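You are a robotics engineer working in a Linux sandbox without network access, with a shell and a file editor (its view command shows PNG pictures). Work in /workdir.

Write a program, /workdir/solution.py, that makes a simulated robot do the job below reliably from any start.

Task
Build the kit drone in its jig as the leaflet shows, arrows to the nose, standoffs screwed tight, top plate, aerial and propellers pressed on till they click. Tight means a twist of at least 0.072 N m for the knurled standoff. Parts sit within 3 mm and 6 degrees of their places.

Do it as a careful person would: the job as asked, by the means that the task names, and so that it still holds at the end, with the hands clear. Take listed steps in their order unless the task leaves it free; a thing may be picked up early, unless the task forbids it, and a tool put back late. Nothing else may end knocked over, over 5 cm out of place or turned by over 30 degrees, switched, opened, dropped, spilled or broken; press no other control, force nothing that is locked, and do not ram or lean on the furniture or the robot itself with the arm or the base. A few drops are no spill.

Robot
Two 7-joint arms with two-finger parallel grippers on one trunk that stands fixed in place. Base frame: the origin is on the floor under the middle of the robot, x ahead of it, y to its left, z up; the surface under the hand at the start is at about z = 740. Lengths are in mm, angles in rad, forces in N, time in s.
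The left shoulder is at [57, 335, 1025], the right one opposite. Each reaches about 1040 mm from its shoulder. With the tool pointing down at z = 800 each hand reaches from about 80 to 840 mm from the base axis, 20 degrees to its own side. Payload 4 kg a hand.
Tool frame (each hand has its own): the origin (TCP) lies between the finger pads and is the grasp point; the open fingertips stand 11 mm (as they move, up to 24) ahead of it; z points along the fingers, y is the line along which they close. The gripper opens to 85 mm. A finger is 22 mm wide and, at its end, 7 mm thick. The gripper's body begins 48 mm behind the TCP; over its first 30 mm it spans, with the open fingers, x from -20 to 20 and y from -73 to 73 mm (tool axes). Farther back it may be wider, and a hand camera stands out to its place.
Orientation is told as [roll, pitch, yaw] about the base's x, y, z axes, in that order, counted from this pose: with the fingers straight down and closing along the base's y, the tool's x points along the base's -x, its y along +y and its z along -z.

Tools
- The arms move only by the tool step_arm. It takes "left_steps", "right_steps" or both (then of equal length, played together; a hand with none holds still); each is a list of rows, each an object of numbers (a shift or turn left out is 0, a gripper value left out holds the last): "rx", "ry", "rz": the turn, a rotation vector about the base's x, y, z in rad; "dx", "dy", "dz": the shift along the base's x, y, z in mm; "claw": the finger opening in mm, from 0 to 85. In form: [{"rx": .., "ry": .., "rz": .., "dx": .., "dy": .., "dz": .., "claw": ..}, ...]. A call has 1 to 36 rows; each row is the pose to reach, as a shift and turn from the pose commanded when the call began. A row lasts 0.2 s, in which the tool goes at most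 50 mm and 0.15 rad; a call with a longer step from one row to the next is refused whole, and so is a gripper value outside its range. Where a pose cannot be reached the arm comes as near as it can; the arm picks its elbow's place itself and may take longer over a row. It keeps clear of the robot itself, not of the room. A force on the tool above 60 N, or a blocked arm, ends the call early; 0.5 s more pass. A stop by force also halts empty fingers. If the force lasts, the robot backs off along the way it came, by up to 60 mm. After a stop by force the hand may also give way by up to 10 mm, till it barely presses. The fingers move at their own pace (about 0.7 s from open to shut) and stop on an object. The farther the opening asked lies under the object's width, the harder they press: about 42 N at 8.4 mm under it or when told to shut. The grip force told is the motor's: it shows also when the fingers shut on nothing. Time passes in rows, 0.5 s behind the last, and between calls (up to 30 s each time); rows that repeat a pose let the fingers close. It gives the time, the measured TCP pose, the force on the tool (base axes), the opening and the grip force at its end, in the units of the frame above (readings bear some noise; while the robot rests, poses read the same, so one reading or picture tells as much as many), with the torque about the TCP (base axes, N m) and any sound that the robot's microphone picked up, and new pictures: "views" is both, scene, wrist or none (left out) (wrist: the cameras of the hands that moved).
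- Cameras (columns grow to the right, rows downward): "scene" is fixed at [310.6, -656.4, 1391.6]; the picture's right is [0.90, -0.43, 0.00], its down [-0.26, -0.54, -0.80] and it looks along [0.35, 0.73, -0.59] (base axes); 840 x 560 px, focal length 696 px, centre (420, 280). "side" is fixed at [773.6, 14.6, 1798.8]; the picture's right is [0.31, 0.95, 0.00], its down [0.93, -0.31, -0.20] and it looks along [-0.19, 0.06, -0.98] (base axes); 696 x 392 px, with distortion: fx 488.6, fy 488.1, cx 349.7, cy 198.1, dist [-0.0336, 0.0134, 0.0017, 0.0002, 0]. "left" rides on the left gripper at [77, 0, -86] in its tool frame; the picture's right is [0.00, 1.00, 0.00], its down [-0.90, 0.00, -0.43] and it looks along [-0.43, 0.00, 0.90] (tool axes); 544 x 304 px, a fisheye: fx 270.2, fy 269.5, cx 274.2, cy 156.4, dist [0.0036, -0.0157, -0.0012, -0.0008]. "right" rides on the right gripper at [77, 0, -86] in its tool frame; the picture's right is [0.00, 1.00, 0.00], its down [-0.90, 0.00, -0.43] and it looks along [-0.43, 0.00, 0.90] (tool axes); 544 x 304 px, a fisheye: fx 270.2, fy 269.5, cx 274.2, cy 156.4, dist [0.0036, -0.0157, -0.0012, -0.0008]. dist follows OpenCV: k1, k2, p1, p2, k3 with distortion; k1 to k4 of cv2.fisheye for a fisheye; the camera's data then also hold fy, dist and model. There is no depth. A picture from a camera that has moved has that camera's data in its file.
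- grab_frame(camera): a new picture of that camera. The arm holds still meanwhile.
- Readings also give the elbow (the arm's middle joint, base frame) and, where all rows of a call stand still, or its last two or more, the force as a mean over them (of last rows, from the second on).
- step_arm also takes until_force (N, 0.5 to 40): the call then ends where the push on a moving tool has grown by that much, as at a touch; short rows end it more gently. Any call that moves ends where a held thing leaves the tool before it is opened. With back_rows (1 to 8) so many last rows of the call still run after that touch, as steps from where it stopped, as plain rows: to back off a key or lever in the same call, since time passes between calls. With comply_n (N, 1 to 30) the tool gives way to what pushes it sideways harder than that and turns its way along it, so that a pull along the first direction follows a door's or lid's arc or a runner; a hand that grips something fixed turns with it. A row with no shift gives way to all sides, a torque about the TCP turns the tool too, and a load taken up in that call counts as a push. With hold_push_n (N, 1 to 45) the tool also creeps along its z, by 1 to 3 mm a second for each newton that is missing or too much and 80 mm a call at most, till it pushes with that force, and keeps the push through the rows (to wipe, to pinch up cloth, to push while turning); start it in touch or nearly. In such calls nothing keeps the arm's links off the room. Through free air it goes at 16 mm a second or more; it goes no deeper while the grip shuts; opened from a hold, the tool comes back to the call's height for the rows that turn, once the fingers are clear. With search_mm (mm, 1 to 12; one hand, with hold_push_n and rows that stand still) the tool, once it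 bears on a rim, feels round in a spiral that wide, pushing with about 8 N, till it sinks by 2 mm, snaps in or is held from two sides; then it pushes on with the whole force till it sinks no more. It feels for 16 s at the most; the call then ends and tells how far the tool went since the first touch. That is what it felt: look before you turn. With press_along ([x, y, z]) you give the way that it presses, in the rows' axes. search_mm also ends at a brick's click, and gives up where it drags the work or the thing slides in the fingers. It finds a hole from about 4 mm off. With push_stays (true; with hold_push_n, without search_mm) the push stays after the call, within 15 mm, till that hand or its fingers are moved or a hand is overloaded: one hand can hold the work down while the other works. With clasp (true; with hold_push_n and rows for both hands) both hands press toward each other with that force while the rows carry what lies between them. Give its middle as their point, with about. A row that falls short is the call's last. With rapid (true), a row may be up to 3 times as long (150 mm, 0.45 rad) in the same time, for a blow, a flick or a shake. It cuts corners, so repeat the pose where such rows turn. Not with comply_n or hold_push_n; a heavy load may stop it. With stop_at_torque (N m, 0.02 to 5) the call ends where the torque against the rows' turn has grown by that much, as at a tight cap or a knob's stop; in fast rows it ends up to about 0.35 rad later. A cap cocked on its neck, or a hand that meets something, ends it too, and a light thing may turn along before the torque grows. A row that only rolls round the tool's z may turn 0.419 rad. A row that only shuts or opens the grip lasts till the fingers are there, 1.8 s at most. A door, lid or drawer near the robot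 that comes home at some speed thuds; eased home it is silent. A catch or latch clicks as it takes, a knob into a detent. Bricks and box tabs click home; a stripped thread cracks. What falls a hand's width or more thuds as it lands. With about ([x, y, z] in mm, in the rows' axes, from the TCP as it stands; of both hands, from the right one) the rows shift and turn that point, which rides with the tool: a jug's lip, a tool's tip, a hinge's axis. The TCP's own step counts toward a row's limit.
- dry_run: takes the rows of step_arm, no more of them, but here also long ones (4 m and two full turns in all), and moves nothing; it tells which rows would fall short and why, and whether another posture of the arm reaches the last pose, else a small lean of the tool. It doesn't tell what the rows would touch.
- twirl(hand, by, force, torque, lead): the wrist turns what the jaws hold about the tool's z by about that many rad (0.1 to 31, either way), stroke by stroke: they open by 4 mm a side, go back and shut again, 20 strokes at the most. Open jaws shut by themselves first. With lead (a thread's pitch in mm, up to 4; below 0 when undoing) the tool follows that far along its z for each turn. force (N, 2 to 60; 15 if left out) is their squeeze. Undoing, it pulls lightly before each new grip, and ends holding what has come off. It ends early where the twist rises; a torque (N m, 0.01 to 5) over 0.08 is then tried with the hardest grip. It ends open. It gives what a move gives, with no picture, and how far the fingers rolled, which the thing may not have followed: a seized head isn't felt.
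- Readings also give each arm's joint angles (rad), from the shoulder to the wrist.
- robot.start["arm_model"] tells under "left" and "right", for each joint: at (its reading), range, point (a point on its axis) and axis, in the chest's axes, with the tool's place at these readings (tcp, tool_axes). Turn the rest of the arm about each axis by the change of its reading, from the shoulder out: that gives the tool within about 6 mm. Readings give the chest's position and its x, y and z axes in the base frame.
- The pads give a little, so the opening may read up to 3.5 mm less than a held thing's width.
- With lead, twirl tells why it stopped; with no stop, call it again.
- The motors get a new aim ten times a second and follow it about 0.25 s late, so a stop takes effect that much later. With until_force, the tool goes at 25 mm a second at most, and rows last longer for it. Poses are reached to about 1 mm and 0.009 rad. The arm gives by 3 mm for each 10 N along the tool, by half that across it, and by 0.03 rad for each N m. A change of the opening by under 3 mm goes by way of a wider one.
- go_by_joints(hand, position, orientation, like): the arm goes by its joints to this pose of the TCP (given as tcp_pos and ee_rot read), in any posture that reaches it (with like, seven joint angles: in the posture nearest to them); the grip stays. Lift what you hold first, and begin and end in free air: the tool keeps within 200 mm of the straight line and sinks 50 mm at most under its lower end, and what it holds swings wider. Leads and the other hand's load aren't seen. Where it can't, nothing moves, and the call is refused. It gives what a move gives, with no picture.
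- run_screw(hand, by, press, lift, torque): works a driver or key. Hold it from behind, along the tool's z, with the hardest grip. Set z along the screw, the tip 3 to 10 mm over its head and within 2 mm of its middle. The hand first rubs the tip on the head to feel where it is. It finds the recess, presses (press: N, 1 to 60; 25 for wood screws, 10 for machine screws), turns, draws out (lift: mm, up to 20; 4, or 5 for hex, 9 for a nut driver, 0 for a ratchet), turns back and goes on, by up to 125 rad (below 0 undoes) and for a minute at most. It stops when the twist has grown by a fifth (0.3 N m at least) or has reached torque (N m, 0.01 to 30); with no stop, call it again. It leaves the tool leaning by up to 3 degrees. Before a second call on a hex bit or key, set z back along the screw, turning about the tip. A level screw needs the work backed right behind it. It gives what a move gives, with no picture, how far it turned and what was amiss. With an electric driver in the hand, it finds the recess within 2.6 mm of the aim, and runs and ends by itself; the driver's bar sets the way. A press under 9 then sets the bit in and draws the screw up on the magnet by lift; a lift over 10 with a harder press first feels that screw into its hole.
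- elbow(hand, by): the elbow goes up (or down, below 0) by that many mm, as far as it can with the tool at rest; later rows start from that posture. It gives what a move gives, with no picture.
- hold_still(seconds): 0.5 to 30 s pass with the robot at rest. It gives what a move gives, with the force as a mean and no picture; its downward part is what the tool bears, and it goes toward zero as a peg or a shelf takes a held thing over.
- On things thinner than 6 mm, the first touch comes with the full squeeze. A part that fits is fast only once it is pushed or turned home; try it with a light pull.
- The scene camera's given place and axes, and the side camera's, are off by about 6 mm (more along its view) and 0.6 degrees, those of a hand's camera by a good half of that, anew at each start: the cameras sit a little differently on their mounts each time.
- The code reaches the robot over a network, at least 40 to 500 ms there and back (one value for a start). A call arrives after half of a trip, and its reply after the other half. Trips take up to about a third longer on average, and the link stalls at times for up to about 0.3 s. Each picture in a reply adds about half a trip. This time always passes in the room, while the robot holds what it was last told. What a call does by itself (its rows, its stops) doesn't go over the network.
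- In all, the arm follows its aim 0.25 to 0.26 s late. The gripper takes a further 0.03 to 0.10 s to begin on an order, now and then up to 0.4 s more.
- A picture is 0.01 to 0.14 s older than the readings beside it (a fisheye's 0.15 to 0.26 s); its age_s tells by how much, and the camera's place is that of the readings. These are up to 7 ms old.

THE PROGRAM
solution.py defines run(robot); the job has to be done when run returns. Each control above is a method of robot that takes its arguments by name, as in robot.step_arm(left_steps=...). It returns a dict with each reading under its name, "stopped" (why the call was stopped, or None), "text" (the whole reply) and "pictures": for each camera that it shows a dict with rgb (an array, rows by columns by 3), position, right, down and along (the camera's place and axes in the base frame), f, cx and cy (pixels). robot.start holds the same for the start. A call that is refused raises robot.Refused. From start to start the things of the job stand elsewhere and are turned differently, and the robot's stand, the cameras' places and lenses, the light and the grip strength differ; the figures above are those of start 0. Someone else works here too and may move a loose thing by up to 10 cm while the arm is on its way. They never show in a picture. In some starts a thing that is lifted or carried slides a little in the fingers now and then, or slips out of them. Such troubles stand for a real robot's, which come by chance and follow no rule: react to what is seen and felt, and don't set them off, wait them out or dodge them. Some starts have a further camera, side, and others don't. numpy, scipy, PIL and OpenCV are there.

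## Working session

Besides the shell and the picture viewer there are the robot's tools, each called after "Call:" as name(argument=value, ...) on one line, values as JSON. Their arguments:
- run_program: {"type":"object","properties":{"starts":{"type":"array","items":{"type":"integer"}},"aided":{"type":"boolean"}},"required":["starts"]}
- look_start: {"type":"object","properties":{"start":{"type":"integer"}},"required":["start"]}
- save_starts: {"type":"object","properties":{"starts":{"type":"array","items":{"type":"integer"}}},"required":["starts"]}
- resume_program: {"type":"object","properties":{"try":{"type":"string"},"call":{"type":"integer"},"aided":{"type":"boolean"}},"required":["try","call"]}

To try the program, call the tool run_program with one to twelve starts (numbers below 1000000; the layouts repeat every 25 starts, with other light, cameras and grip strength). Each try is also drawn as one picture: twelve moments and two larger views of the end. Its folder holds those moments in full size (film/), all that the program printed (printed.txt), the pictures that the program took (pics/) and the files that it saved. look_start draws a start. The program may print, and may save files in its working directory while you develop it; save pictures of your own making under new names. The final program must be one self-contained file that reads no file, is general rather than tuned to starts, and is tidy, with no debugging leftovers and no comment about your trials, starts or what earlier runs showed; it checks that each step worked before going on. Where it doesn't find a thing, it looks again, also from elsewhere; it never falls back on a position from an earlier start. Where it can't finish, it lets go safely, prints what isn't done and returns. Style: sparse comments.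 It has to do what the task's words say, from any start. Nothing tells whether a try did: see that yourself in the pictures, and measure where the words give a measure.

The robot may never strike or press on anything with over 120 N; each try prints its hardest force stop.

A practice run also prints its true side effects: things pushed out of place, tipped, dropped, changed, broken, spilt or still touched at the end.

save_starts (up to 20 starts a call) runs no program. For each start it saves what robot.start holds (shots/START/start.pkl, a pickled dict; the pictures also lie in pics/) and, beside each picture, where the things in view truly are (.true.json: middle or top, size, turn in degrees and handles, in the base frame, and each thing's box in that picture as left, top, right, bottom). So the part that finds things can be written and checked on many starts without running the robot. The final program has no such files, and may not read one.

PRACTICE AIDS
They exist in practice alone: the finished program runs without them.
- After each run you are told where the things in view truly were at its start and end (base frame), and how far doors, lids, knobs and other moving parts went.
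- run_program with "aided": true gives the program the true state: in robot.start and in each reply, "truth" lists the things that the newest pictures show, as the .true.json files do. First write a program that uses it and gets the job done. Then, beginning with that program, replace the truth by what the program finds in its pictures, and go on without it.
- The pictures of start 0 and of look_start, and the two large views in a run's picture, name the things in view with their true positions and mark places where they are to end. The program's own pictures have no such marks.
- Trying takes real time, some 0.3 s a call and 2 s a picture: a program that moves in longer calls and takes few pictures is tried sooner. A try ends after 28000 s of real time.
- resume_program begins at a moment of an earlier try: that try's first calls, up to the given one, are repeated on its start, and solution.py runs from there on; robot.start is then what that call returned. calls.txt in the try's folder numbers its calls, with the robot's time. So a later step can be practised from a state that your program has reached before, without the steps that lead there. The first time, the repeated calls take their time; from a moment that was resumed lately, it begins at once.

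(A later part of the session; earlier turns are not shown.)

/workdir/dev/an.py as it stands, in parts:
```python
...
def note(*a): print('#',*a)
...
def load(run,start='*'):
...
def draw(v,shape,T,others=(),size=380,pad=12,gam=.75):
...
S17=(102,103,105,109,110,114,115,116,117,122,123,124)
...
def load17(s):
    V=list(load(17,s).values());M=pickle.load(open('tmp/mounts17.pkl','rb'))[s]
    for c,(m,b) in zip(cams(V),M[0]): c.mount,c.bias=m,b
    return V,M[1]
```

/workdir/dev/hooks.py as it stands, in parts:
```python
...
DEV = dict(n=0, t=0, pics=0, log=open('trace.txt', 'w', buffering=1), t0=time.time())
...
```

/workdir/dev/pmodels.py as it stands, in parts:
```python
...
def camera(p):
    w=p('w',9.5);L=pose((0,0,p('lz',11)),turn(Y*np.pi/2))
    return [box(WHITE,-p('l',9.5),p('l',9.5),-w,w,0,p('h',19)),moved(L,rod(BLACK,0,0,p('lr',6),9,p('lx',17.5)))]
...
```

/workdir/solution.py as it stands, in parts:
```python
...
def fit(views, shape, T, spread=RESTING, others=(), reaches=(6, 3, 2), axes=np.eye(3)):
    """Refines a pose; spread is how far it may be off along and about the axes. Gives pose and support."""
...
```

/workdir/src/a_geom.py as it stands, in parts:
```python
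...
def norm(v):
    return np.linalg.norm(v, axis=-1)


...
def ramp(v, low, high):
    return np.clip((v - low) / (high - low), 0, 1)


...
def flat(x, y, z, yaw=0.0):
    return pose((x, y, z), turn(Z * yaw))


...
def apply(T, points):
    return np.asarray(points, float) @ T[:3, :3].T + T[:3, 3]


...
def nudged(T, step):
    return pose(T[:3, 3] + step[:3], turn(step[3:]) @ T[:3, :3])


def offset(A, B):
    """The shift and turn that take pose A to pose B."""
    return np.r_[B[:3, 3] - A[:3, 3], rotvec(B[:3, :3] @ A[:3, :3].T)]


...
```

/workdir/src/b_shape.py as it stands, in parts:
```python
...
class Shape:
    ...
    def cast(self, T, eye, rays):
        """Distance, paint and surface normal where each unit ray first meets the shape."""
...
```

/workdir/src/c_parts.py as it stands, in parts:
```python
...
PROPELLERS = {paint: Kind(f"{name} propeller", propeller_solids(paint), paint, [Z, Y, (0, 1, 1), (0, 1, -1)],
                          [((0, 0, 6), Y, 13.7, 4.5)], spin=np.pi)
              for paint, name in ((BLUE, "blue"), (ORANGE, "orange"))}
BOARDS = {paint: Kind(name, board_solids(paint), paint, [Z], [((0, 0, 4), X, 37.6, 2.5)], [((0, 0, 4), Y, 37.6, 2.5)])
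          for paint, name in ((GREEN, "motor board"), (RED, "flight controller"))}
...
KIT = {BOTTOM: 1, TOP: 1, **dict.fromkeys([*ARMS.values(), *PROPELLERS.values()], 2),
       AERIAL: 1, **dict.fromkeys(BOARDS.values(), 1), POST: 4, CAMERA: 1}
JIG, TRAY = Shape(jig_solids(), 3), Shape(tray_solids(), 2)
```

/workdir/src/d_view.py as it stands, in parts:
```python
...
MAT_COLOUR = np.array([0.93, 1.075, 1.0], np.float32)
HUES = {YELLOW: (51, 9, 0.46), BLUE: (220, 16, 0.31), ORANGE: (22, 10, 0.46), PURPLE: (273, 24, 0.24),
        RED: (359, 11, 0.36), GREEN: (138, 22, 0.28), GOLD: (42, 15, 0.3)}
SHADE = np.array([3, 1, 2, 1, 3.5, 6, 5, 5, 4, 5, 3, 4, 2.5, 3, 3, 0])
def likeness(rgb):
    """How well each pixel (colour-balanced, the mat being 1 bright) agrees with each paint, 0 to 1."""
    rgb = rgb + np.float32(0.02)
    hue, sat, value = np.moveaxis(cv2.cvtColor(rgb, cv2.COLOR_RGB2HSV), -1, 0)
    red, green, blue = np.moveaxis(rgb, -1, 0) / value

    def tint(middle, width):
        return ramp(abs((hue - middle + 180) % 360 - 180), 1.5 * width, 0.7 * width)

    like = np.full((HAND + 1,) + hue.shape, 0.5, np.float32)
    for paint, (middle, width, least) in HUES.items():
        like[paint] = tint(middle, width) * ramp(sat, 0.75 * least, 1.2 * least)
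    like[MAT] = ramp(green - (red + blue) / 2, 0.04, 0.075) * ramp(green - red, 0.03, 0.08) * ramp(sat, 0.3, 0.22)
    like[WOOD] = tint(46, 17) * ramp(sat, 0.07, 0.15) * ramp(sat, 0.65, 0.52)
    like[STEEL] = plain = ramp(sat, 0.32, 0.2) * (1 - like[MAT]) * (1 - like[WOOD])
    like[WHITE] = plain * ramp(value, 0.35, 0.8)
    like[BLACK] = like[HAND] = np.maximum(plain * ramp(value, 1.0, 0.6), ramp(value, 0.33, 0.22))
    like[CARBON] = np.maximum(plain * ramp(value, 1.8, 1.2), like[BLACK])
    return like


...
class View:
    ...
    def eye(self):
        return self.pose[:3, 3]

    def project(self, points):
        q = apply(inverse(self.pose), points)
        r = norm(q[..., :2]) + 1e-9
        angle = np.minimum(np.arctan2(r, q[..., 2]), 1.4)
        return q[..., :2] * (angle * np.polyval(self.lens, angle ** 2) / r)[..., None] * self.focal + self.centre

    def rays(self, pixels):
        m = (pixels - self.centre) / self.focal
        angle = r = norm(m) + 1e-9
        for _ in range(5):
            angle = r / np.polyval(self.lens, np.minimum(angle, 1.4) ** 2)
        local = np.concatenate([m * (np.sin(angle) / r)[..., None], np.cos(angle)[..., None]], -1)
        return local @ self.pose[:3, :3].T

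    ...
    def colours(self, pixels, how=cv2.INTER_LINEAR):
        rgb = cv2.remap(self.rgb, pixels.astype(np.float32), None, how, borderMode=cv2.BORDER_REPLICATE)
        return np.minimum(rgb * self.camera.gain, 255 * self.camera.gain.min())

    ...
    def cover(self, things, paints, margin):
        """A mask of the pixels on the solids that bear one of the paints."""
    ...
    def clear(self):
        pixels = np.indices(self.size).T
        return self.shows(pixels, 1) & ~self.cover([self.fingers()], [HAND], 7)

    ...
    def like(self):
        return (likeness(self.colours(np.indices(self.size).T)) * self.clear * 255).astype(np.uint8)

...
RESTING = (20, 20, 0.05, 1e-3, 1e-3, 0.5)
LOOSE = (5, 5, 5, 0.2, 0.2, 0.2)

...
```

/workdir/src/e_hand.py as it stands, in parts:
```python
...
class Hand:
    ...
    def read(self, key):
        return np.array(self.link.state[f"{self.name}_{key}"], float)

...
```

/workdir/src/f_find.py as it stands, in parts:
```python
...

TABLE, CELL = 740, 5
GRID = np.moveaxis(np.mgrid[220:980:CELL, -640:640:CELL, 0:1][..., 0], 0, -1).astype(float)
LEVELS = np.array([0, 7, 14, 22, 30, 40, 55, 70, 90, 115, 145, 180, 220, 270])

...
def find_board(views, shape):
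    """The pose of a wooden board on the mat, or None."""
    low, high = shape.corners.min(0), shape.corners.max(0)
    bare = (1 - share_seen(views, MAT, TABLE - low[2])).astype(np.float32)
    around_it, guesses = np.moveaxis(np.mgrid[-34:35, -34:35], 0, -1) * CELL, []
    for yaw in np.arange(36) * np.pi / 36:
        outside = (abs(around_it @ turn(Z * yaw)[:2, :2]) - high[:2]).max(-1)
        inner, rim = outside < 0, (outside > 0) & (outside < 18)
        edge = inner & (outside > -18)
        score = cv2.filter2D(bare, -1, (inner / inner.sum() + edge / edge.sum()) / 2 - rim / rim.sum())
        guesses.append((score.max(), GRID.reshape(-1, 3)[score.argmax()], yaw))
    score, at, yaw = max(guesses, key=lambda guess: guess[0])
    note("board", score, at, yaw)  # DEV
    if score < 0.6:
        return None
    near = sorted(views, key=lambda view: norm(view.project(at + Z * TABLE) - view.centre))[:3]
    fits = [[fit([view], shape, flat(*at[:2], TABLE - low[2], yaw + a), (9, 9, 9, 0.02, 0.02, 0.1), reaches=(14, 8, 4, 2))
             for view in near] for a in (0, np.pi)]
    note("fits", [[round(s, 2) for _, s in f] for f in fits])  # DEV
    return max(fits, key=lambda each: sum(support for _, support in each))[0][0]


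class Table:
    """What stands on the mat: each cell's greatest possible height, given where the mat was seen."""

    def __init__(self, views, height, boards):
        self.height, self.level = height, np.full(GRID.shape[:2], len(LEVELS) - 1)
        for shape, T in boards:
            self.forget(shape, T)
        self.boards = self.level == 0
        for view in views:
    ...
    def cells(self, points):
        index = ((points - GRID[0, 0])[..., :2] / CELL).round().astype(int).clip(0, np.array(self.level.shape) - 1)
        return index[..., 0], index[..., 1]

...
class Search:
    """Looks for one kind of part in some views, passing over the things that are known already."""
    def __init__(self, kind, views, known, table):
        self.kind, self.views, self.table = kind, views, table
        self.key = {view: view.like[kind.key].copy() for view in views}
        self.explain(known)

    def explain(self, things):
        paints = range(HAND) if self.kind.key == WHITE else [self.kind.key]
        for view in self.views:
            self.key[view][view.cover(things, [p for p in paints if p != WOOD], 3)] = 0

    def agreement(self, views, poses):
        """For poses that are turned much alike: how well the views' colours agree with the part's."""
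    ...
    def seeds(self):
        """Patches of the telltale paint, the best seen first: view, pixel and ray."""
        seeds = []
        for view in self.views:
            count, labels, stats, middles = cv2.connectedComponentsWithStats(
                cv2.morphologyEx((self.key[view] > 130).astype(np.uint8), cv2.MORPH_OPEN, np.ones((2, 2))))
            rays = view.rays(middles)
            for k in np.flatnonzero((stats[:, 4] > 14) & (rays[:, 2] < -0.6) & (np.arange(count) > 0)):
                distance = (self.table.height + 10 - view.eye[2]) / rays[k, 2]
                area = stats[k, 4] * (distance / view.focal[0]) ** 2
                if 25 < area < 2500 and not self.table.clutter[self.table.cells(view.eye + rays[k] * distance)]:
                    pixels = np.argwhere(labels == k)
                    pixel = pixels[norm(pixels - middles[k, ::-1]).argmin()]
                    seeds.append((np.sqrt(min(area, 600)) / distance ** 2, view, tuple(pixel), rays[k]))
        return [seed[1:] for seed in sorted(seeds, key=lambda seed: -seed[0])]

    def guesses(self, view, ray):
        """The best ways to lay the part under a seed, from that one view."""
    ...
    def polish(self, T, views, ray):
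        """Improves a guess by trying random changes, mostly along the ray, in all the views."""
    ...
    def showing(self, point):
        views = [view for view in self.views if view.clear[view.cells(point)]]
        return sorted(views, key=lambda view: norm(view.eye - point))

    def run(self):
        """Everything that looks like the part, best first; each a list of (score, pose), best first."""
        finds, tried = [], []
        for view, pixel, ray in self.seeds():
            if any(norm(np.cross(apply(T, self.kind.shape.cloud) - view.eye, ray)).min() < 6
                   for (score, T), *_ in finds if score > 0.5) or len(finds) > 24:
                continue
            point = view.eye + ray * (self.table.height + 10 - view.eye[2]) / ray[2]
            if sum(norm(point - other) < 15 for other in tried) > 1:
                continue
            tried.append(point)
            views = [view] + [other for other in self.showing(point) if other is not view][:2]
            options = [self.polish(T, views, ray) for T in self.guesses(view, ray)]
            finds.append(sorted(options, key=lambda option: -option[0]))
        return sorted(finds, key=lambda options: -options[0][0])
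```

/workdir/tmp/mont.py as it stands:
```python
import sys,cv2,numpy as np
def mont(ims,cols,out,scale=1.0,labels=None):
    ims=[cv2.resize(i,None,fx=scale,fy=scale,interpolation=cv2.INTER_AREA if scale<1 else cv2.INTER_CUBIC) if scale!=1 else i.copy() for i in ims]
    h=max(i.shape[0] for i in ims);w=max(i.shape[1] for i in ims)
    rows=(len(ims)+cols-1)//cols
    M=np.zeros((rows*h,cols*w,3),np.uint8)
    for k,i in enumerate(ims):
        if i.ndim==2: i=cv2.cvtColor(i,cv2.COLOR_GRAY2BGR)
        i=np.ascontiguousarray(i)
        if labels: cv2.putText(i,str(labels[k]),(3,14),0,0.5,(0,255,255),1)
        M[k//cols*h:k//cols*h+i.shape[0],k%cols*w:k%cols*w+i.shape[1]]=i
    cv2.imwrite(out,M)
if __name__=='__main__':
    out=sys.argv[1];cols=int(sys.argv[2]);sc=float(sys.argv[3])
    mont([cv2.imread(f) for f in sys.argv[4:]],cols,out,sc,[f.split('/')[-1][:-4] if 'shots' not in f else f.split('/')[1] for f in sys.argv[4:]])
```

View /workdir/tmp/a.png

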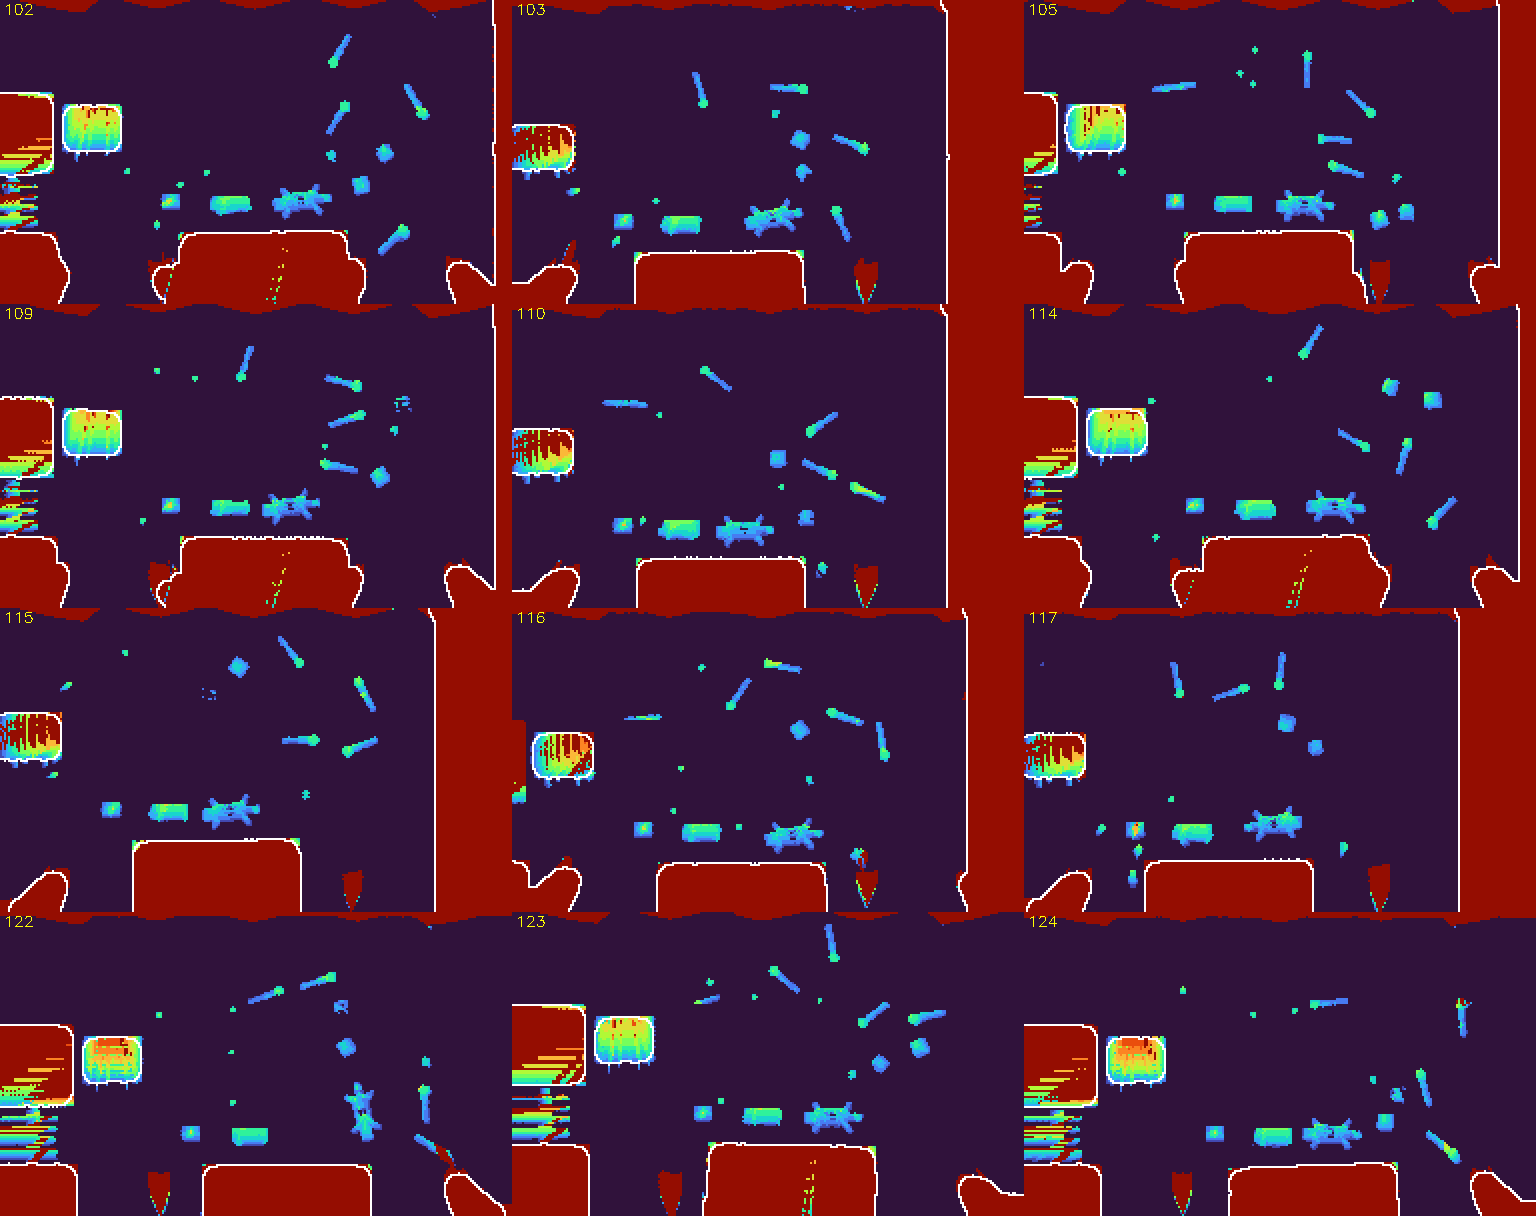

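```bash
cd /workdir && python3 - <<'E'
p='src/f_find.py';s=open(p).read()
a=s.index('    note("board"');b=s.index('class Table')
s=s[:a]+'''    if score < 0.6:
        return None
    views, ways = sorted(views, key=lambda view: norm(view.project(at + Z * TABLE) - view.centre))[:3], []
    for T in (flat(*at[:2], TABLE - low[2], yaw + a) for a in (0, np.pi)):
        fits = [fit([view], shape, T, (9, 9, 9, 1e-3, 1e-3, 0.1), reaches=(14, 8, 4, 2)) for view in views]
        marks = [view.like[RED][view.cells(apply(F, corners.mean(0)))] / 255
                 for corners, paint in shape.solids if paint == RED for view, (F, _) in zip(views, fits)]
        middle = nudged(T, np.median([offset(T, F) for F, _ in fits], 0) * [1, 1, 1, 0, 0, 1])
        ways.append((sum(support for _, support in fits) + sum(marks), middle))
    return max(ways, key=lambda way: way[0])[1]


'''+s[b:]
open(p,'w').write(s)
E
cat > tmp/f2.py <<'E'
exec(open('/workdir/dev/an.py').read())
FT=pickle.load(open('tmp/ft17.pkl','rb'))
NAME={'bottom plate':'bottom','top plate':'top plate','blue arm':'arm','orange arm':'arm','blue propeller':'prop','orange propeller':'prop','aerial':'aerial','motor board':'motor board','flight controller':'controller','standoff':'standoff','camera':'camera'}
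def err(s,kind,T):
    c=[F for n,k,F,ns in FT[s] if NAME[kind.name] in n];m=kind.shape.middle
    F=min(c,key=lambda F:norm(apply(F,m)-apply(T,m)));sp=kind.spin
    dy=(np.arctan2(T[1,0],T[0,0])-np.arctan2(F[1,0],F[0,0])+sp/2)%sp-sp/2 if sp else 0
    return norm(apply(F,m)-apply(T,m)),np.degrees(dy),np.degrees(np.arccos(np.clip(T[2,2],-1,1))-np.arccos(np.clip(F[2,2],-1,1)))
if __name__=='__main__':
  for s in [int(a) for a in sys.argv[1:]] or S17:
    V,J=load17(s);S=[v for v in V if v.p['tag'] in('survey','cal')];t0=time.time()
    known=[(JIG,J),(TRAY,flat(J[0,3]-5,J[1,3]-240,746))];tb=Table(S,740,known);out=''
    for kind,n in KIT.items():
        t1=time.time();se=Search(kind,S,known,tb);f=se.run()
        out+=f'\n  {kind.name[:9]:9} {time.time()-t1:.1f}s n={len(f)} '
        for o in f[:n]:
            e=err(s,kind,o[0][1]);out+=f'{o[0][0]:.2f}'+('(%.0f,%.0f,%.0f) '%e if e[0]>3 or abs(e[1])>8 or abs(e[2])>20 else ' ');known.append((kind.shape,o[0][1]))
        out+='| '+' '.join(f'{o[0][0]:.2f}@{o[0][1][0,3]:.0f},{o[0][1][1,3]:.0f}' for o in f[n:n+1])
    print(s,f'{time.time()-t0:.0f}s',out)
E
export OMP_NUM_THREADS=1; python3 tmp/f2.py 103 122
```

```text
103 24s 
  bottom pl 2.0s n=9 0.86 | 0.43@809,-144
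  top plate 0.3s n=1 0.86 | 
  blue arm  3.1s n=9 0.77 0.74 | 0.40@648,-300
  orange ar 7.9s n=25 0.77 0.75 | 0.37@571,-451
  blue prop 0.4s n=2 0.87(99,-1,-0) 0.58(7,-1,-0) | 
  orange pr 4.3s n=25 0.78(39,0,-0) 0.73 | 0.53@570,-368
  aerial    0.5s n=3 0.69 | 0.45@621,118
  motor boa 0.3s n=1 0.63(3,-0,180) | 
  flight co 0.3s n=1 0.74 | 
  standoff  0.5s n=4 0.87 0.85 0.83 0.79 | 
  camera    3.4s n=14 0.73(2,-1,180) | 0.55@687,-677
122 22s 
  bottom pl 1.9s n=9 0.75 | 0.48@787,-31
  top plate 0.2s n=1 0.79 | 
  blue arm  2.2s n=7 0.70 0.68 | 0.37@525,-126
  orange ar 7.7s n=25 0.75 0.71 | 0.35@568,-248
  blue prop 0.4s n=2 0.79 0.56(97,-8,90) | 
  orange pr 4.0s n=25 0.75 0.63(53,5,45) | 0.52@606,-166
  aerial    0.4s n=3 0.71 | 0.36@600,274
  motor boa 0.7s n=3 0.53 | 0.50@456,208
  flight co 0.3s n=1 0.73 | 
  standoff  0.4s n=4 0.82 0.77 0.73 0.58 | 
  camera    2.8s n=13 0.80(1,2,90) | 0.31@665,-111
```

```bash
cd /workdir && python3 - <<'E'
p='src/f_find.py';s=open(p).read()
a=s.index('    def run(self):')
s=s[:a]+'''    def measure(self, T, views):
        """Fits the part's edges, lying as it is guessed to or, if that is clearly better, tilted."""
        others = [(shape, P) for shape, P in self.known
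                  if norm(apply(P, shape.cloud) - T[:3, 3]).min() < self.kind.shape.radius + 25]
        T, support = fit(views, self.kind.shape, T, LEVEL, others, (5, 3, 2))
        tilted, better = fit(views, self.kind.shape, T, LOOSE, others, (4, 2))
        if better > support + 0.07 or T[2, 2] < 0.9:
            T, support = tilted, better - 0.02
        return (self.agreement(views, T[None])[0] + support) / 2 + self.favour(T), T

    def favour(self, T):
        return 0.05 * (T[2, 2] > 0.9 and self.kind.spin != np.pi)

    def run(self, count, near=None):
        """The best few finds as (score, pose); given a place, only those about there."""
        finds, tried, shape = [], [], self.kind.shape
        for view, ray in self.seeds():
            point = view.eye + ray * (self.table.height + 10 - view.eye[2]) / ray[2]
            if (near is not None and norm(np.cross(near - view.eye, ray)) > shape.radius + 10
                    or sum(norm(point - other) < 15 for other in tried) > 1
                    or any(norm(np.cross(apply(T, shape.cloud) - view.eye, ray)).min() < 6
                           for score, T in finds if score > SURE)):
                continue
            tried.append(point)
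            views = [view] + [other for other in self.showing(point) if other is not view][:2]
            options = [self.polish(T, views, ray) for T in self.guesses(view, ray)]
            options = sorted(((score + self.favour(T), T) for score, T in options), key=lambda entry: -entry[0])
            options = [self.measure(T, views) for score, T in options[:5] if score > max(options[0][0] - 0.12, 0.3)]
            finds += sorted(options, key=lambda entry: -entry[0])[:1]
            self.options = options  # DEV
            if sum(score > SURE for score, _ in finds) >= count or len(tried) > 30:
                break
        distinct = []
        for score, T in sorted(finds, key=lambda entry: -entry[0]):
            if all(norm(apply(T, shape.middle) - apply(P, shape.middle)) > 0.25 * shape.radius + 5 for _, P in distinct):
                distinct.append((score, T))
        return distinct[:count]
'''
s=s.replace('''        self.kind, self.views, self.table = kind, views, table
        self.key = {view: view.like[kind.key].copy() for view in views}
        self.explain(known)

    def explain(self, things):
        paints = range(HAND) if self.kind.key == WHITE else [self.kind.key]
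        for view in self.views:
            self.key[view][view.cover(things, [p for p in paints if p != WOOD], 3)] = 0
''','''        self.kind, self.views, self.known, self.table = kind, views, known, table
        paints = (CARBON, STEEL, WHITE) if kind.key == WHITE else (kind.key,)
        self.key = {view: view.like[kind.key] * ~view.cover(known, paints, 3) for view in views}
''')
s=s.replace('''                    pixels = np.argwhere(labels == k)
                    pixel = pixels[norm(pixels - middles[k, ::-1]).argmin()]
                    seeds.append((np.sqrt(min(area, 600)) / distance ** 2, view, tuple(pixel), rays[k]))
''','''                    strength = self.key[view][labels == k].mean()
                    seeds.append((np.sqrt(min(area, 600)) * strength ** 2 / distance, view, rays[k]))
''').replace("the best seen first: view, pixel and ray.","the best seen first: view and ray.")
s=s.replace("TABLE, CELL = 740, 5\n","TABLE, CELL = 740, 5\nLIKELY, SURE = 0.45, 0.62\n")
open(p,'w').write(s)
p='src/d_view.py';s=open(p).read()
s=s.replace("LOOSE = (","LEVEL = (5, 5, 3, 1e-3, 1e-3, 0.2)\nLOOSE = (")
open(p,'w').write(s)
E
cat > tmp/f2.py <<'E'
exec(open('/workdir/dev/an.py').read())
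FT=pickle.load(open('tmp/ft17.pkl','rb'))
NAME={'bottom plate':('bottom',0),'top plate':('top plate',0),'blue arm':('arm',0),'orange arm':('arm',1),'blue propeller':('prop',0),'orange propeller':('prop',1),'aerial':('aerial',0),'motor board':('motor board',0),'flight controller':('controller',0),'standoff':('standoff',0),'camera':('camera',0)}
def diff(kind,T,F):
    m=kind.shape.middle;sp=kind.spin
    dy=(np.arctan2(T[1,0],T[0,0])-np.arctan2(F[1,0],F[0,0])+sp/2)%sp-sp/2 if sp else 0
    return norm(apply(F,m)-apply(T,m)),np.degrees(dy),np.degrees(np.arccos(np.clip(T[2,2],-1,1))),np.degrees(np.arccos(np.clip(F[2,2],-1,1)))
def err(s,kind,T):
    return min((diff(kind,T,F) for n,k,F,ns in FT[s] if NAME[kind.name][0] in n))
def fmt(sc,e): return f'{sc:.2f}'[1:]+('(%.0f,%.0f,%.0f/%.0f) '%e if e[0]>1.7 or abs(e[1])>4 or abs(e[2]-e[3])>6 else ' ')
for s in [int(a) for a in sys.argv[1:]] or S17:
    V,J=load17(s);S=[v for v in V if v.p['tag'] in('survey','cal')];t0=time.time()
    known=[(JIG,J),(TRAY,flat(J[0,3]-5,J[1,3]-240,746))];tb=Table(S,740,known);out=''
    for kind,n in KIT.items():
        out+=kind.name[0]+kind.name.split()[-1][:2]+':'
        for sc,T in Search(kind,S,known,tb).run(n):
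            out+=fmt(sc,err(s,kind,T));known.append((kind.shape,T))
    print(s,f'{time.time()-t0:.0f}s',out);out='';t0=time.time()
    pickle.dump([(next((k.name for k in KIT if k.shape is sh),None),T) for sh,T in known],open(f'tmp/known{s}.pkl','wb'))
    for n,k,F,ns in FT[s]:
        kind=next(kd for kd in KIT if NAME[kd.name][0] in n and NAME[kd.name][1]==k);m=apply(F,kind.shape.middle)
        kn=[(sh,T) for sh,T in known if sh is not kind.shape or norm(apply(T,sh.middle)-m)>12]
        se=Search(kind,[v for v in V if v.n in ns],kn,tb);f=se.run(1,m)
        out+=kind.name[0]+kind.name.split()[-1][:2]+':'+(fmt(f[0][0],diff(kind,f[0][1],F)) if f else 'NONE ')
    print('    close',f'{time.time()-t0:.0f}s',out)
E
export OMP_NUM_THREADS=1; python3 tmp/f2.py 102 103 105 109 110 114 > tmp/o1 2>&1 & python3 tmp/f2.py 115 116 117 122 123 124 > tmp/o2 2>&1; wait; cat tmp/o1 tmp/o2
```

```text
102 12s bpl:.79 tpl:.82 bar:.80 .79 oar:.86 .83 bpr:.87 .78(86,-26,0/0) opr:.65(39,0,0/0) .64 aae:.76 mbo:.68 fco:.72 sst:.90 .78 .78 .77 cca:.73 
    close 6s bpl:.75 oar:.71 bar:.70 oar:.65 bar:.77 mbo:.77 fco:.79 cca:.83 sst:.69 sst:.78 sst:.77 sst:.74 tpl:.86 aae:.79 opr:.71 bpr:.85 
103 12s bpl:.82 tpl:.86 bar:.81 .79 oar:.82 .81 bpr:.85(98,-1,0/0) .69(2,-1,90/90) opr:.81(38,-0,0/0) .72 aae:.76 mbo:.69 fco:.78 sst:.89 .86 .84 .78 cca:.73 
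    close 5s bpl:.78 oar:.76 bar:.76 oar:.75 bar:.72 mbo:.73 fco:.76 cca:.81 sst:.79 sst:.81 sst:.84 sst:.84 tpl:.89 aae:.78 opr:.77 bpr:.70 
105 18s bpl:.75 tpl:.85 bar:.81 .81 oar:.83 .77 bpr:.83(92,5,0/0) .81 opr:.69(38,-0,0/0) .59 aae:.76 mbo:.65 fco:.70 sst:.83 .77 .76 .74 cca:.76 
    close 9s bpl:.71 oar:.58 bar:.77 oar:.54 bar:.72 mbo:.75 fco:.77 cca:.84 sst:.80 sst:.76 sst:.81 sst:.79 tpl:.81 aae:.81 opr:.72 bpr:.83 
109 16s bpl:.76 tpl:.78 bar:.76 .75 oar:.75 .68(7,-10,4/0) bpr:.66(84,14,42/0) .65 opr:.45(38,0,0/0) .40(1,0,7/0) aae:.78 mbo:.54 fco:.68 sst:.80 .77 .77 .72 cca:.72 
    close 8s bpl:.66 oar:.62 bar:.64 oar:.50 bar:.72 mbo:.60 fco:.71 cca:.81 sst:.74 sst:.74 sst:.77 sst:.68 tpl:.84 aae:.77 opr:.60 bpr:.69 
110 23s bpl:.74 tpl:.75 bar:.83 .79 oar:.78 .71 bpr:.82(92,11,0/0) .62 opr:.51(43,0,0/0) .50(13,2,0/0) aae:.75 mbo:.66 fco:.69 sst:.86 .85 .77 .55 cca:.74 
    close 5s bpl:.64 oar:.77 bar:.80 oar:.67 bar:.71 mbo:.76 fco:.76 cca:.83 sst:.84 sst:.71 sst:.77 sst:.54 tpl:.86 aae:.76 opr:NONE bpr:.81 
114 18s bpl:.78 tpl:.78 bar:.76 .74 oar:.72 .70 bpr:.87(76,-1,0/0) .86 opr:.65(38,0,0/0) .65 aae:.77 mbo:.52 fco:.63 sst:.84 .84 .67 .66 cca:.30(855,-150,14/0) 
    close 6s bpl:.70 oar:.73 bar:.66 oar:.51 bar:.68 mbo:.69 fco:.71 cca:NONE sst:.64 sst:.71 sst:.81 sst:.84 tpl:.87 aae:.81 opr:.49(1,1,31/0) bpr:.86 
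115 17s bpl:.75 tpl:.84 bar:.75 .74 oar:.81 .79 bpr:.85(76,-1,0/0) .83 opr:.72 .71(38,-0,0/0) aae:.75 mbo:.59 fco:.70 sst:.75 .72 .68 .59 cca:.77 
    close 6s bpl:.67 oar:.76 bar:.71 oar:.70 bar:.73 mbo:.47 fco:.70 cca:.80 sst:.78 sst:.79 sst:.64 sst:.75 tpl:.83 aae:.77 opr:.74 bpr:.88 
116 22s bpl:.79 tpl:.84 bar:.82 .81 oar:.77 .72 bpr:.81(89,-4,0/0) .80 opr:.53 .51(44,-1,0/0) aae:.77 mbo:.56 fco:.74 sst:.90 .86 .84 .80 cca:.69 
    close 6s bpl:.74 oar:.77 bar:.72 oar:.70 bar:.76 mbo:.71 fco:.73 cca:.69 sst:.81 sst:.79 sst:.76 sst:.71 tpl:.87 aae:.78 opr:.76 bpr:.85 
117 22s bpl:.79 tpl:.73 bar:.81 .81 oar:.81 .75 bpr:.82 .76(76,-1,0/0) opr:.48(45,3,36/0) .39(15,3,0/0) aae:.75 mbo:.63 fco:.70 sst:.86 .84 .81(2,0,0/0) .55 cca:.72 
    close 6s bpl:.69 oar:.67 bar:.76 oar:.35 bar:.75 mbo:.61 fco:.71 cca:.78 sst:.82 sst:.83 sst:.77 sst:.84 tpl:.89 aae:.78 opr:NONE bpr:.86 
122 23s bpl:.71 tpl:.76 bar:.76 .66 oar:.78 .72 bpr:.80 .70(98,-4,96/0) opr:.71 .56(42,-3,48/0) aae:.76 mbo:.52 fco:.68 sst:.82 .79 .74 .72 cca:.65 
    close 8s bpl:.60 oar:.73 bar:.61 oar:.49 bar:.68 mbo:.64 fco:.68 cca:.82 sst:.76 sst:.78 sst:.76 sst:.74 tpl:.87 aae:.76 opr:.67 bpr:.86 
123 11s bpl:.81 tpl:.79 bar:.86 .84 oar:.80 .67 bpr:.85(76,-1,0/0) .78 opr:.73 .68(38,0,0/0) aae:.80 mbo:.73 fco:.72 sst:.87 .87 .85 .82 cca:.76 
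    close 7s bpl:.73 oar:.80 bar:.67 oar:.52 bar:.76 mbo:.69 fco:.75 cca:.79 sst:.81 sst:.83 sst:.81 sst:.83 tpl:.88 aae:.78 opr:.73 bpr:.81 
124 14s bpl:.82 tpl:.84 bar:.81 .78 oar:.86 .81 bpr:.87(76,-1,0/0) .83 opr:.80 .69(38,-0,1/0) aae:.81 mbo:.66 fco:.75 sst:.84 .84 .71 .65 cca:.73 
    close 6s bpl:.72 oar:.68 bar:.75 oar:.65 bar:.73 mbo:.72 fco:.74 cca:.78 sst:.68 sst:.82 sst:.85 sst:.76 tpl:.89 aae:.77 opr:.75 bpr:.88 
```

```bash
cd /workdir && cat > tmp/f3.py <<'E'
exec(open('/workdir/dev/an.py').read())
FT=pickle.load(open('tmp/ft17.pkl','rb'))
ims=[]
def crop(v,c,paint,r=75):
    u=v.project(c).astype(int);f=lambda im:cv2.resize(cv2.getRectSubPix(im,(2*r,2*r),tuple(map(float,u))),(260,260))
    return [f(v.rgb[...,::-1].copy()),f(v.like[paint])]
for s in (109,110,117,114):
    V,J=load17(s);c=np.array([J[0,3]-27,J[1,3]-240,760]);S=sorted([v for v in V if v.p['tag']=='survey' and v.clear[v.cells(c)]],key=lambda v:norm(v.eye-c))
    ims+=crop(S[0],c,ORANGE)
    n,k,F,ns=[f for f in FT[s] if 'prop' in f[0] and f[1]==1][0]
    for v in V:
        if v.n in ns: ims+=crop(v,c,ORANGE,110)
V,J=load17(114);n,k,F,ns=[f for f in FT[114] if 'camera' in f[0]][0]
for v in V:
    if v.n in ns: ims+=crop(v,F[:3,3],WHITE,50);print(v.colours(v.project(apply(F,[[[0,0,18.7]]]))),v.rgb[v.cells(apply(F,[0,0,18.7]))],1/v.camera.gain)
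V,J=load17(115);n,k,F,ns=[f for f in FT[115] if 'motor b' in f[0]][0]
for v in V:
    if v.n==ns[0]: ims+=crop(v,F[:3,3],GREEN,50)
mont(ims,6,'tmp/a.png')
E
python3 tmp/f3.py
```

```text
[[[1.24 1.25 1.21]]] [207 202 185] [166.67 161.86 153.  ]
[[[1.2  1.2  1.16]]] [200 194 177] [166.67 161.86 153.  ]
```

View /workdir/tmp/a.png

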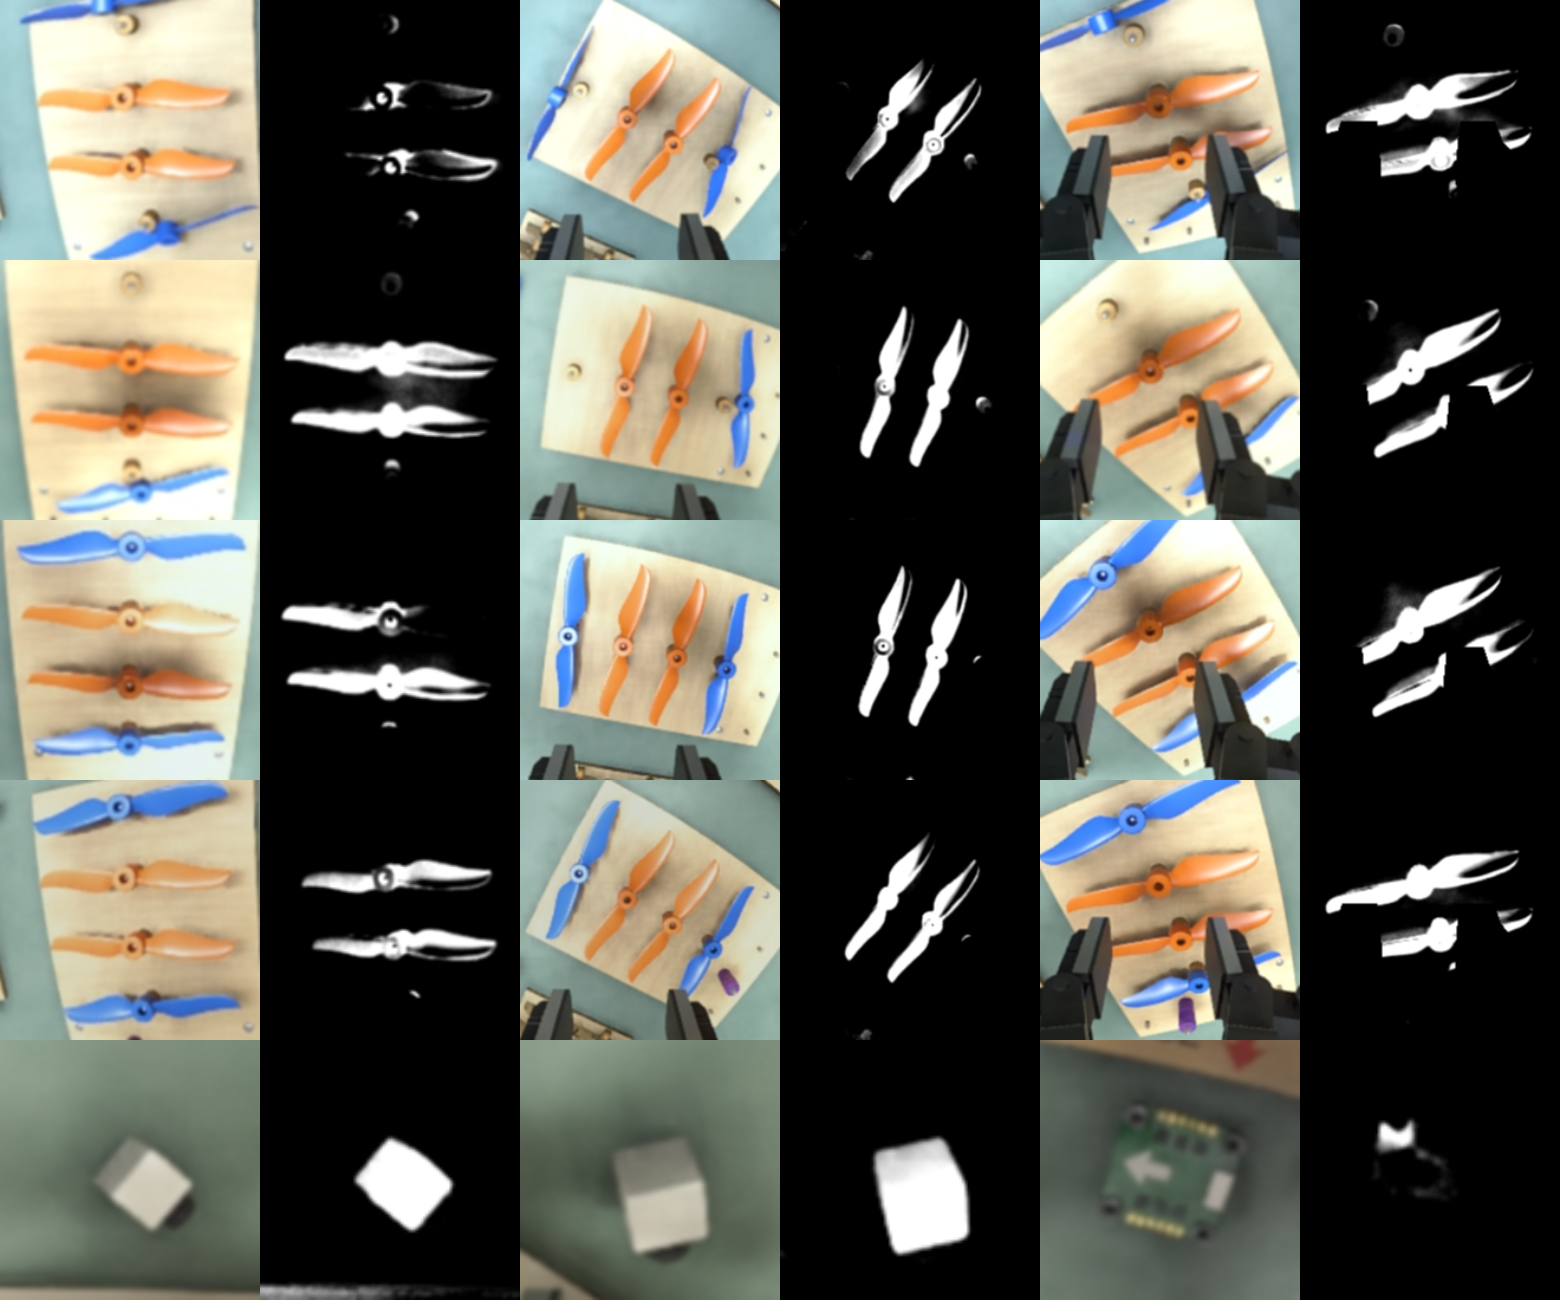

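```bash
cd /workdir && cat > tmp/f4.py <<'E'
exec(open('/workdir/dev/an.py').read())
FT=pickle.load(open('tmp/ft17.pkl','rb'))
D={k:[] for k in('or','wood','gr','mat')}
for s in S17:
    V,J=load17(s)
    for name,kk,kind,a,b in (('prop',1,PROPELLERS[ORANGE],'or','wood'),('motor b',0,BOARDS[GREEN],'gr','mat')):
        n,k,F,ns=[f for f in FT[s] if name in f[0] and f[1]==kk][0]
        for v in V:
            if norm(v.eye-F[:3,3])>300 or not v.clear[v.cells(F[:3,3])]: continue
            u=v.project(apply(F,kind.shape.corners));lo=(u.min(0)-6).astype(int).clip(0,v.size-1);hi=(u.max(0)+6).astype(int).clip(0,v.size-1)
            px=np.mgrid[lo[0]:hi[0],lo[1]:hi[1]].T;d,p,_=kind.shape.cast(F,v.eye,v.rays(px.reshape(-1,2).astype(float)));p=p.reshape(px.shape[:2])
            cl=v.clear[px[...,1],px[...,0]];c=v.rgb[px[...,1],px[...,0]]*v.camera.gain
            D[a].append(c[(cv2.erode((p==kind.key).astype(np.uint8),None)>0)&cl]);m=(p>0).astype(np.uint8)
            D[b].append(c[(cv2.dilate(m,None,iterations=7)>cv2.dilate(m,None,iterations=3))&cl])
D={k:np.concatenate(v) for k,v in D.items()};pickle.dump(D,open('tmp/cols.pkl','wb'))
def hs(c): return cv2.cvtColor((c+.02).astype(np.float32)[None],cv2.COLOR_RGB2HSV)[0]
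def plot(a,b,i,j,r):
    im=np.zeros((400,400,3),np.uint8)
    for ch,k in((2,a),(1,b)):
        h=hs(D[k]);H=np.histogram2d(h[:,j],h[:,i],100,r[::-1])[0];im[...,ch]=cv2.resize((np.log1p(H)/np.log1p(H.max())*255).astype(np.uint8),(400,400),interpolation=0)
    im[::40,:,0]=255;im[:,::40,0]=255
    return im[::-1]
mont([plot('or','wood',0,1,[(0,60),(0,1)]),plot('or','wood',0,2,[(0,60),(0,2.5)]),plot('or','wood',2,1,[(0,2.5),(0,1)]),plot('gr','mat',0,1,[(100,200),(0,1)]),plot('gr','mat',0,2,[(100,200),(0,2.5)]),plot('gr','mat',2,1,[(0,2.5),(0,1)])],3,'tmp/a.png')
E
python3 tmp/f4.py
```

```text
(no output)
```

View /workdir/tmp/a.png

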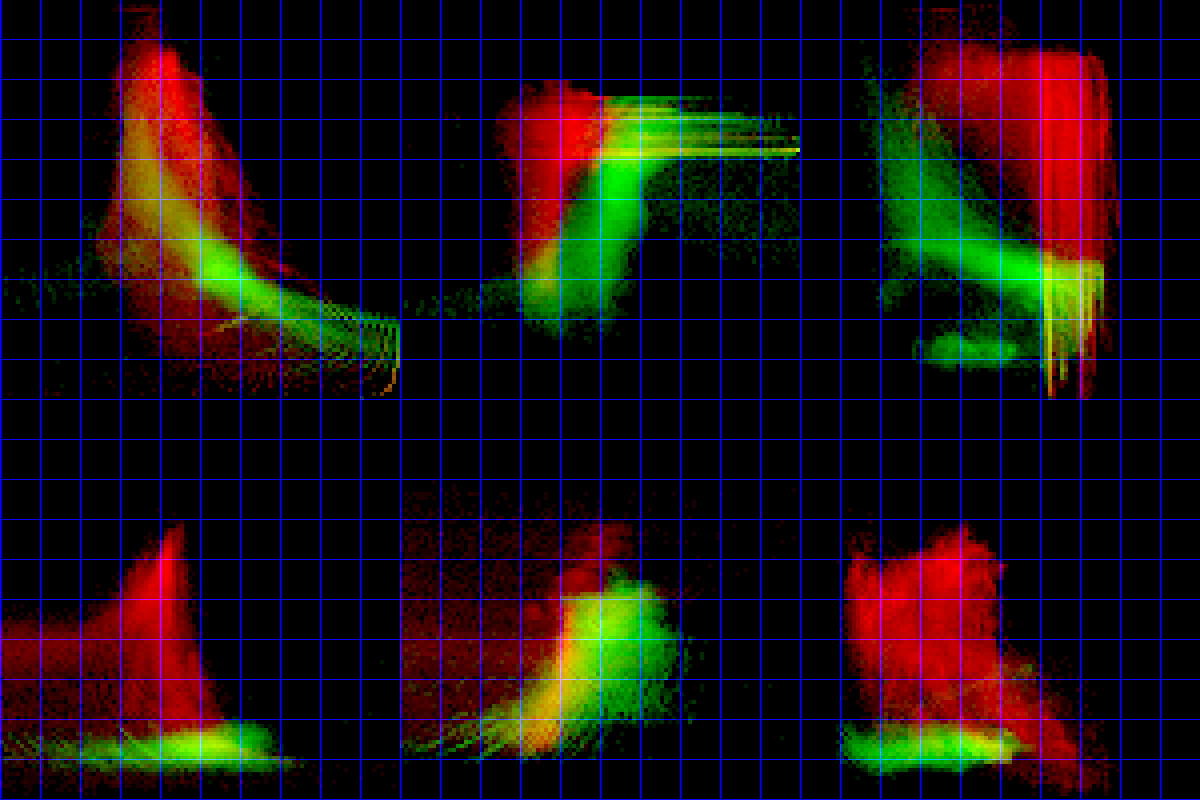

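```bash
cd /workdir && python3 - <<'E'
p='src/d_view.py';s=open(p).read()
s=s.replace("ORANGE: (22, 10, 0.46)","ORANGE: (24, 12, 0.46)").replace("GREEN: (138, 22, 0.28)","GREEN: (136, 22, 0.22)")
s=s.replace("        like[paint] = tint(middle, width) * ramp(sat, 0.75 * least, 1.2 * least)\n","""        least = least * (1 - 0.17 * ramp(value, 1, 1.5)) if paint == ORANGE else least
        like[paint] = tint(middle, width) * ramp(sat, 0.75 * least, 1.2 * least)
""")
s=s.replace("np.minimum(rgb * self.camera.gain, 255 * self.camera.gain.min())","np.minimum(rgb * self.camera.gain, (np.float32(510) - rgb.min(-1, keepdims=True)) * self.camera.gain.min())")
open(p,'w').write(s)
p='tmp/f2.py';s=open(p).read()
s=s.replace("    print('    close',f'{time.time()-t0:.0f}s',out)","    print('    close',' '.join(w for w in out.split() if '(' in w or 'N' in w or float(w[4:7])<.62))")
s=s.replace("print(s,f'{time.time()-t0:.0f}s',out)","print(s,f'{time.time()-t0:.0f}s',out[out.index('oar'):])")
open(p,'w').write(s)
E
export OMP_NUM_THREADS=1; python3 tmp/f2.py 102 103 105 109 110 114 > tmp/o1 2>&1 & python3 tmp/f2.py 115 116 117 122 123 124 > tmp/o2 2>&1; wait; cat tmp/o1 tmp/o2
```

```text
102 16s oar:.86 .83 bpr:.87 .78(86,-26,0/0) opr:.69 .69(39,-0,1/0) aae:.76 mbo:.69 fco:.72 sst:.90 .78 .78 .77 cca:.73 
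    close 
103 18s oar:.82 .81 bpr:.85(98,-1,0/0) .69(2,-1,90/90) opr:.78(38,-0,0/0) .72 aae:.76 mbo:.71 fco:.78 sst:.89 .86 .84 .78 cca:.73 
    close 
105 15s oar:.83 .77 bpr:.83(92,5,0/0) .81 opr:.72(38,-0,0/0) .67 aae:.76 mbo:.66 fco:.70 sst:.83 .77 .76 .74 cca:.76 
    close oar:.59 opr:.50(1,1,31/0)
109 22s oar:.80 .80 bpr:.67(84,14,42/0) .65 opr:.70 .59(44,-1,6/0) aae:.78 mbo:.56 fco:.67 sst:.80 .77 .77 .72 cca:.68 
    close oar:.59 opr:.53(5,0,29/0)
110 29s oar:.82 .76 bpr:.82(92,11,0/0) .62 opr:.62(38,-0,0/0) .57 aae:.75 mbo:.68 fco:.69 sst:.86 .85 .77 .55 cca:.74 
    close sst:.54
114 20s oar:.75 .74 bpr:.87(76,-1,0/0) .86 opr:.72(38,0,0/0) .71 aae:.78 mbo:.55 fco:.63 sst:.84 .84 .67 .66 cca:.30(855,-150,14/0) 
    close oar:.57 cca:NONE opr:.51(1,1,31/0)
115 19s oar:.81 .79 bpr:.85(76,-1,0/0) .83 opr:.67 .65(38,-0,0/0) aae:.75 mbo:.62 fco:.70 sst:.75 .72 .68 .59 cca:.77 
    close mbo:.52
116 19s oar:.79 .73 bpr:.82(88,-4,0/0) .80 opr:.68 .63(38,-0,0/0) aae:.77 mbo:.59 fco:.74 sst:.90 .86 .84 .80 cca:.69 
    close 
117 30s oar:.81 .77 bpr:.82 .76(76,-1,0/0) opr:.50(43,0,0/0) .49(12,0,5/0) aae:.75 mbo:.64 fco:.70 sst:.86 .84 .81(2,0,0/0) .55 cca:.72 
    close oar:.37 opr:NONE
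122 20s oar:.78 .73 bpr:.80 .70(98,-4,96/0) opr:.73 .70(38,-0,0/0) aae:.76 mbo:.56 fco:.68 sst:.82 .79 .74 .72 cca:.65 
    close bpl:.60 oar:.54 opr:.49(1,1,35/0)
123 16s oar:.80 .69 bpr:.85(76,-1,0/0) .78 opr:.75(38,-0,0/0) .67 aae:.80 mbo:.73 fco:.70 sst:.87 .87 .86 .82 cca:.76 
    close oar:.58
124 20s oar:.86 .81 bpr:.87(76,-1,0/0) .83 opr:.78 .74(38,-0,0/0) aae:.81 mbo:.70 fco:.75 sst:.84 .84 .76 .65 cca:.73 
    close opr:.52(3,0,30/0)
```

```bash
cd /workdir && cat > tmp/f5.py <<'E'
exec(open('/workdir/tmp/f2.py').read().split('for s in [int')[0])
ims=[];kind=PROPELLERS[ORANGE]
for s in (105,109,122,124):
    V,J=load17(s);S=[v for v in V if v.p['tag'] in('survey','cal')]
    known=[(JIG,J),(TRAY,flat(J[0,3]-5,J[1,3]-240,746))];tb=Table(S,740,known)
    known+=[(next(k.shape for k in KIT if k.name==n),T) for n,T in pickle.load(open(f'tmp/known{s}.pkl','rb')) if n]
    n,k,F,ns=[f for f in FT[s] if 'prop' in f[0] and f[1]==1][0];m=apply(F,kind.shape.middle)
    kn=[(sh,T) for sh,T in known if sh is not kind.shape or norm(apply(T,sh.middle)-m)>12];W=[v for v in V if v.n in ns]
    se=Search(kind,W,kn,tb);f=se.run(1,m)
    print(s,[fmt(sc,diff(kind,T,F))+'%.2f'%se.agreement(W,T[None])[0] for sc,T in se.options+[se.measure(F,W)]])
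    ims+=[draw(v,kind.shape,T,size=380) for T in (f[0][1],F) for v in W]
mont(ims[:12],4,'tmp/a.png')
E
python3 tmp/f5.py
```

```text
105 ['.74 0.76']
109 ['.75 0.75']
122 ['.25(9,21,0/0) 0.35', '.19(33,33,135/0) 0.26', '.18(28,36,45/0) 0.24', '.72 0.75']
124 ['.17(38,73,134/0) 0.25', '.76 0.72']
```

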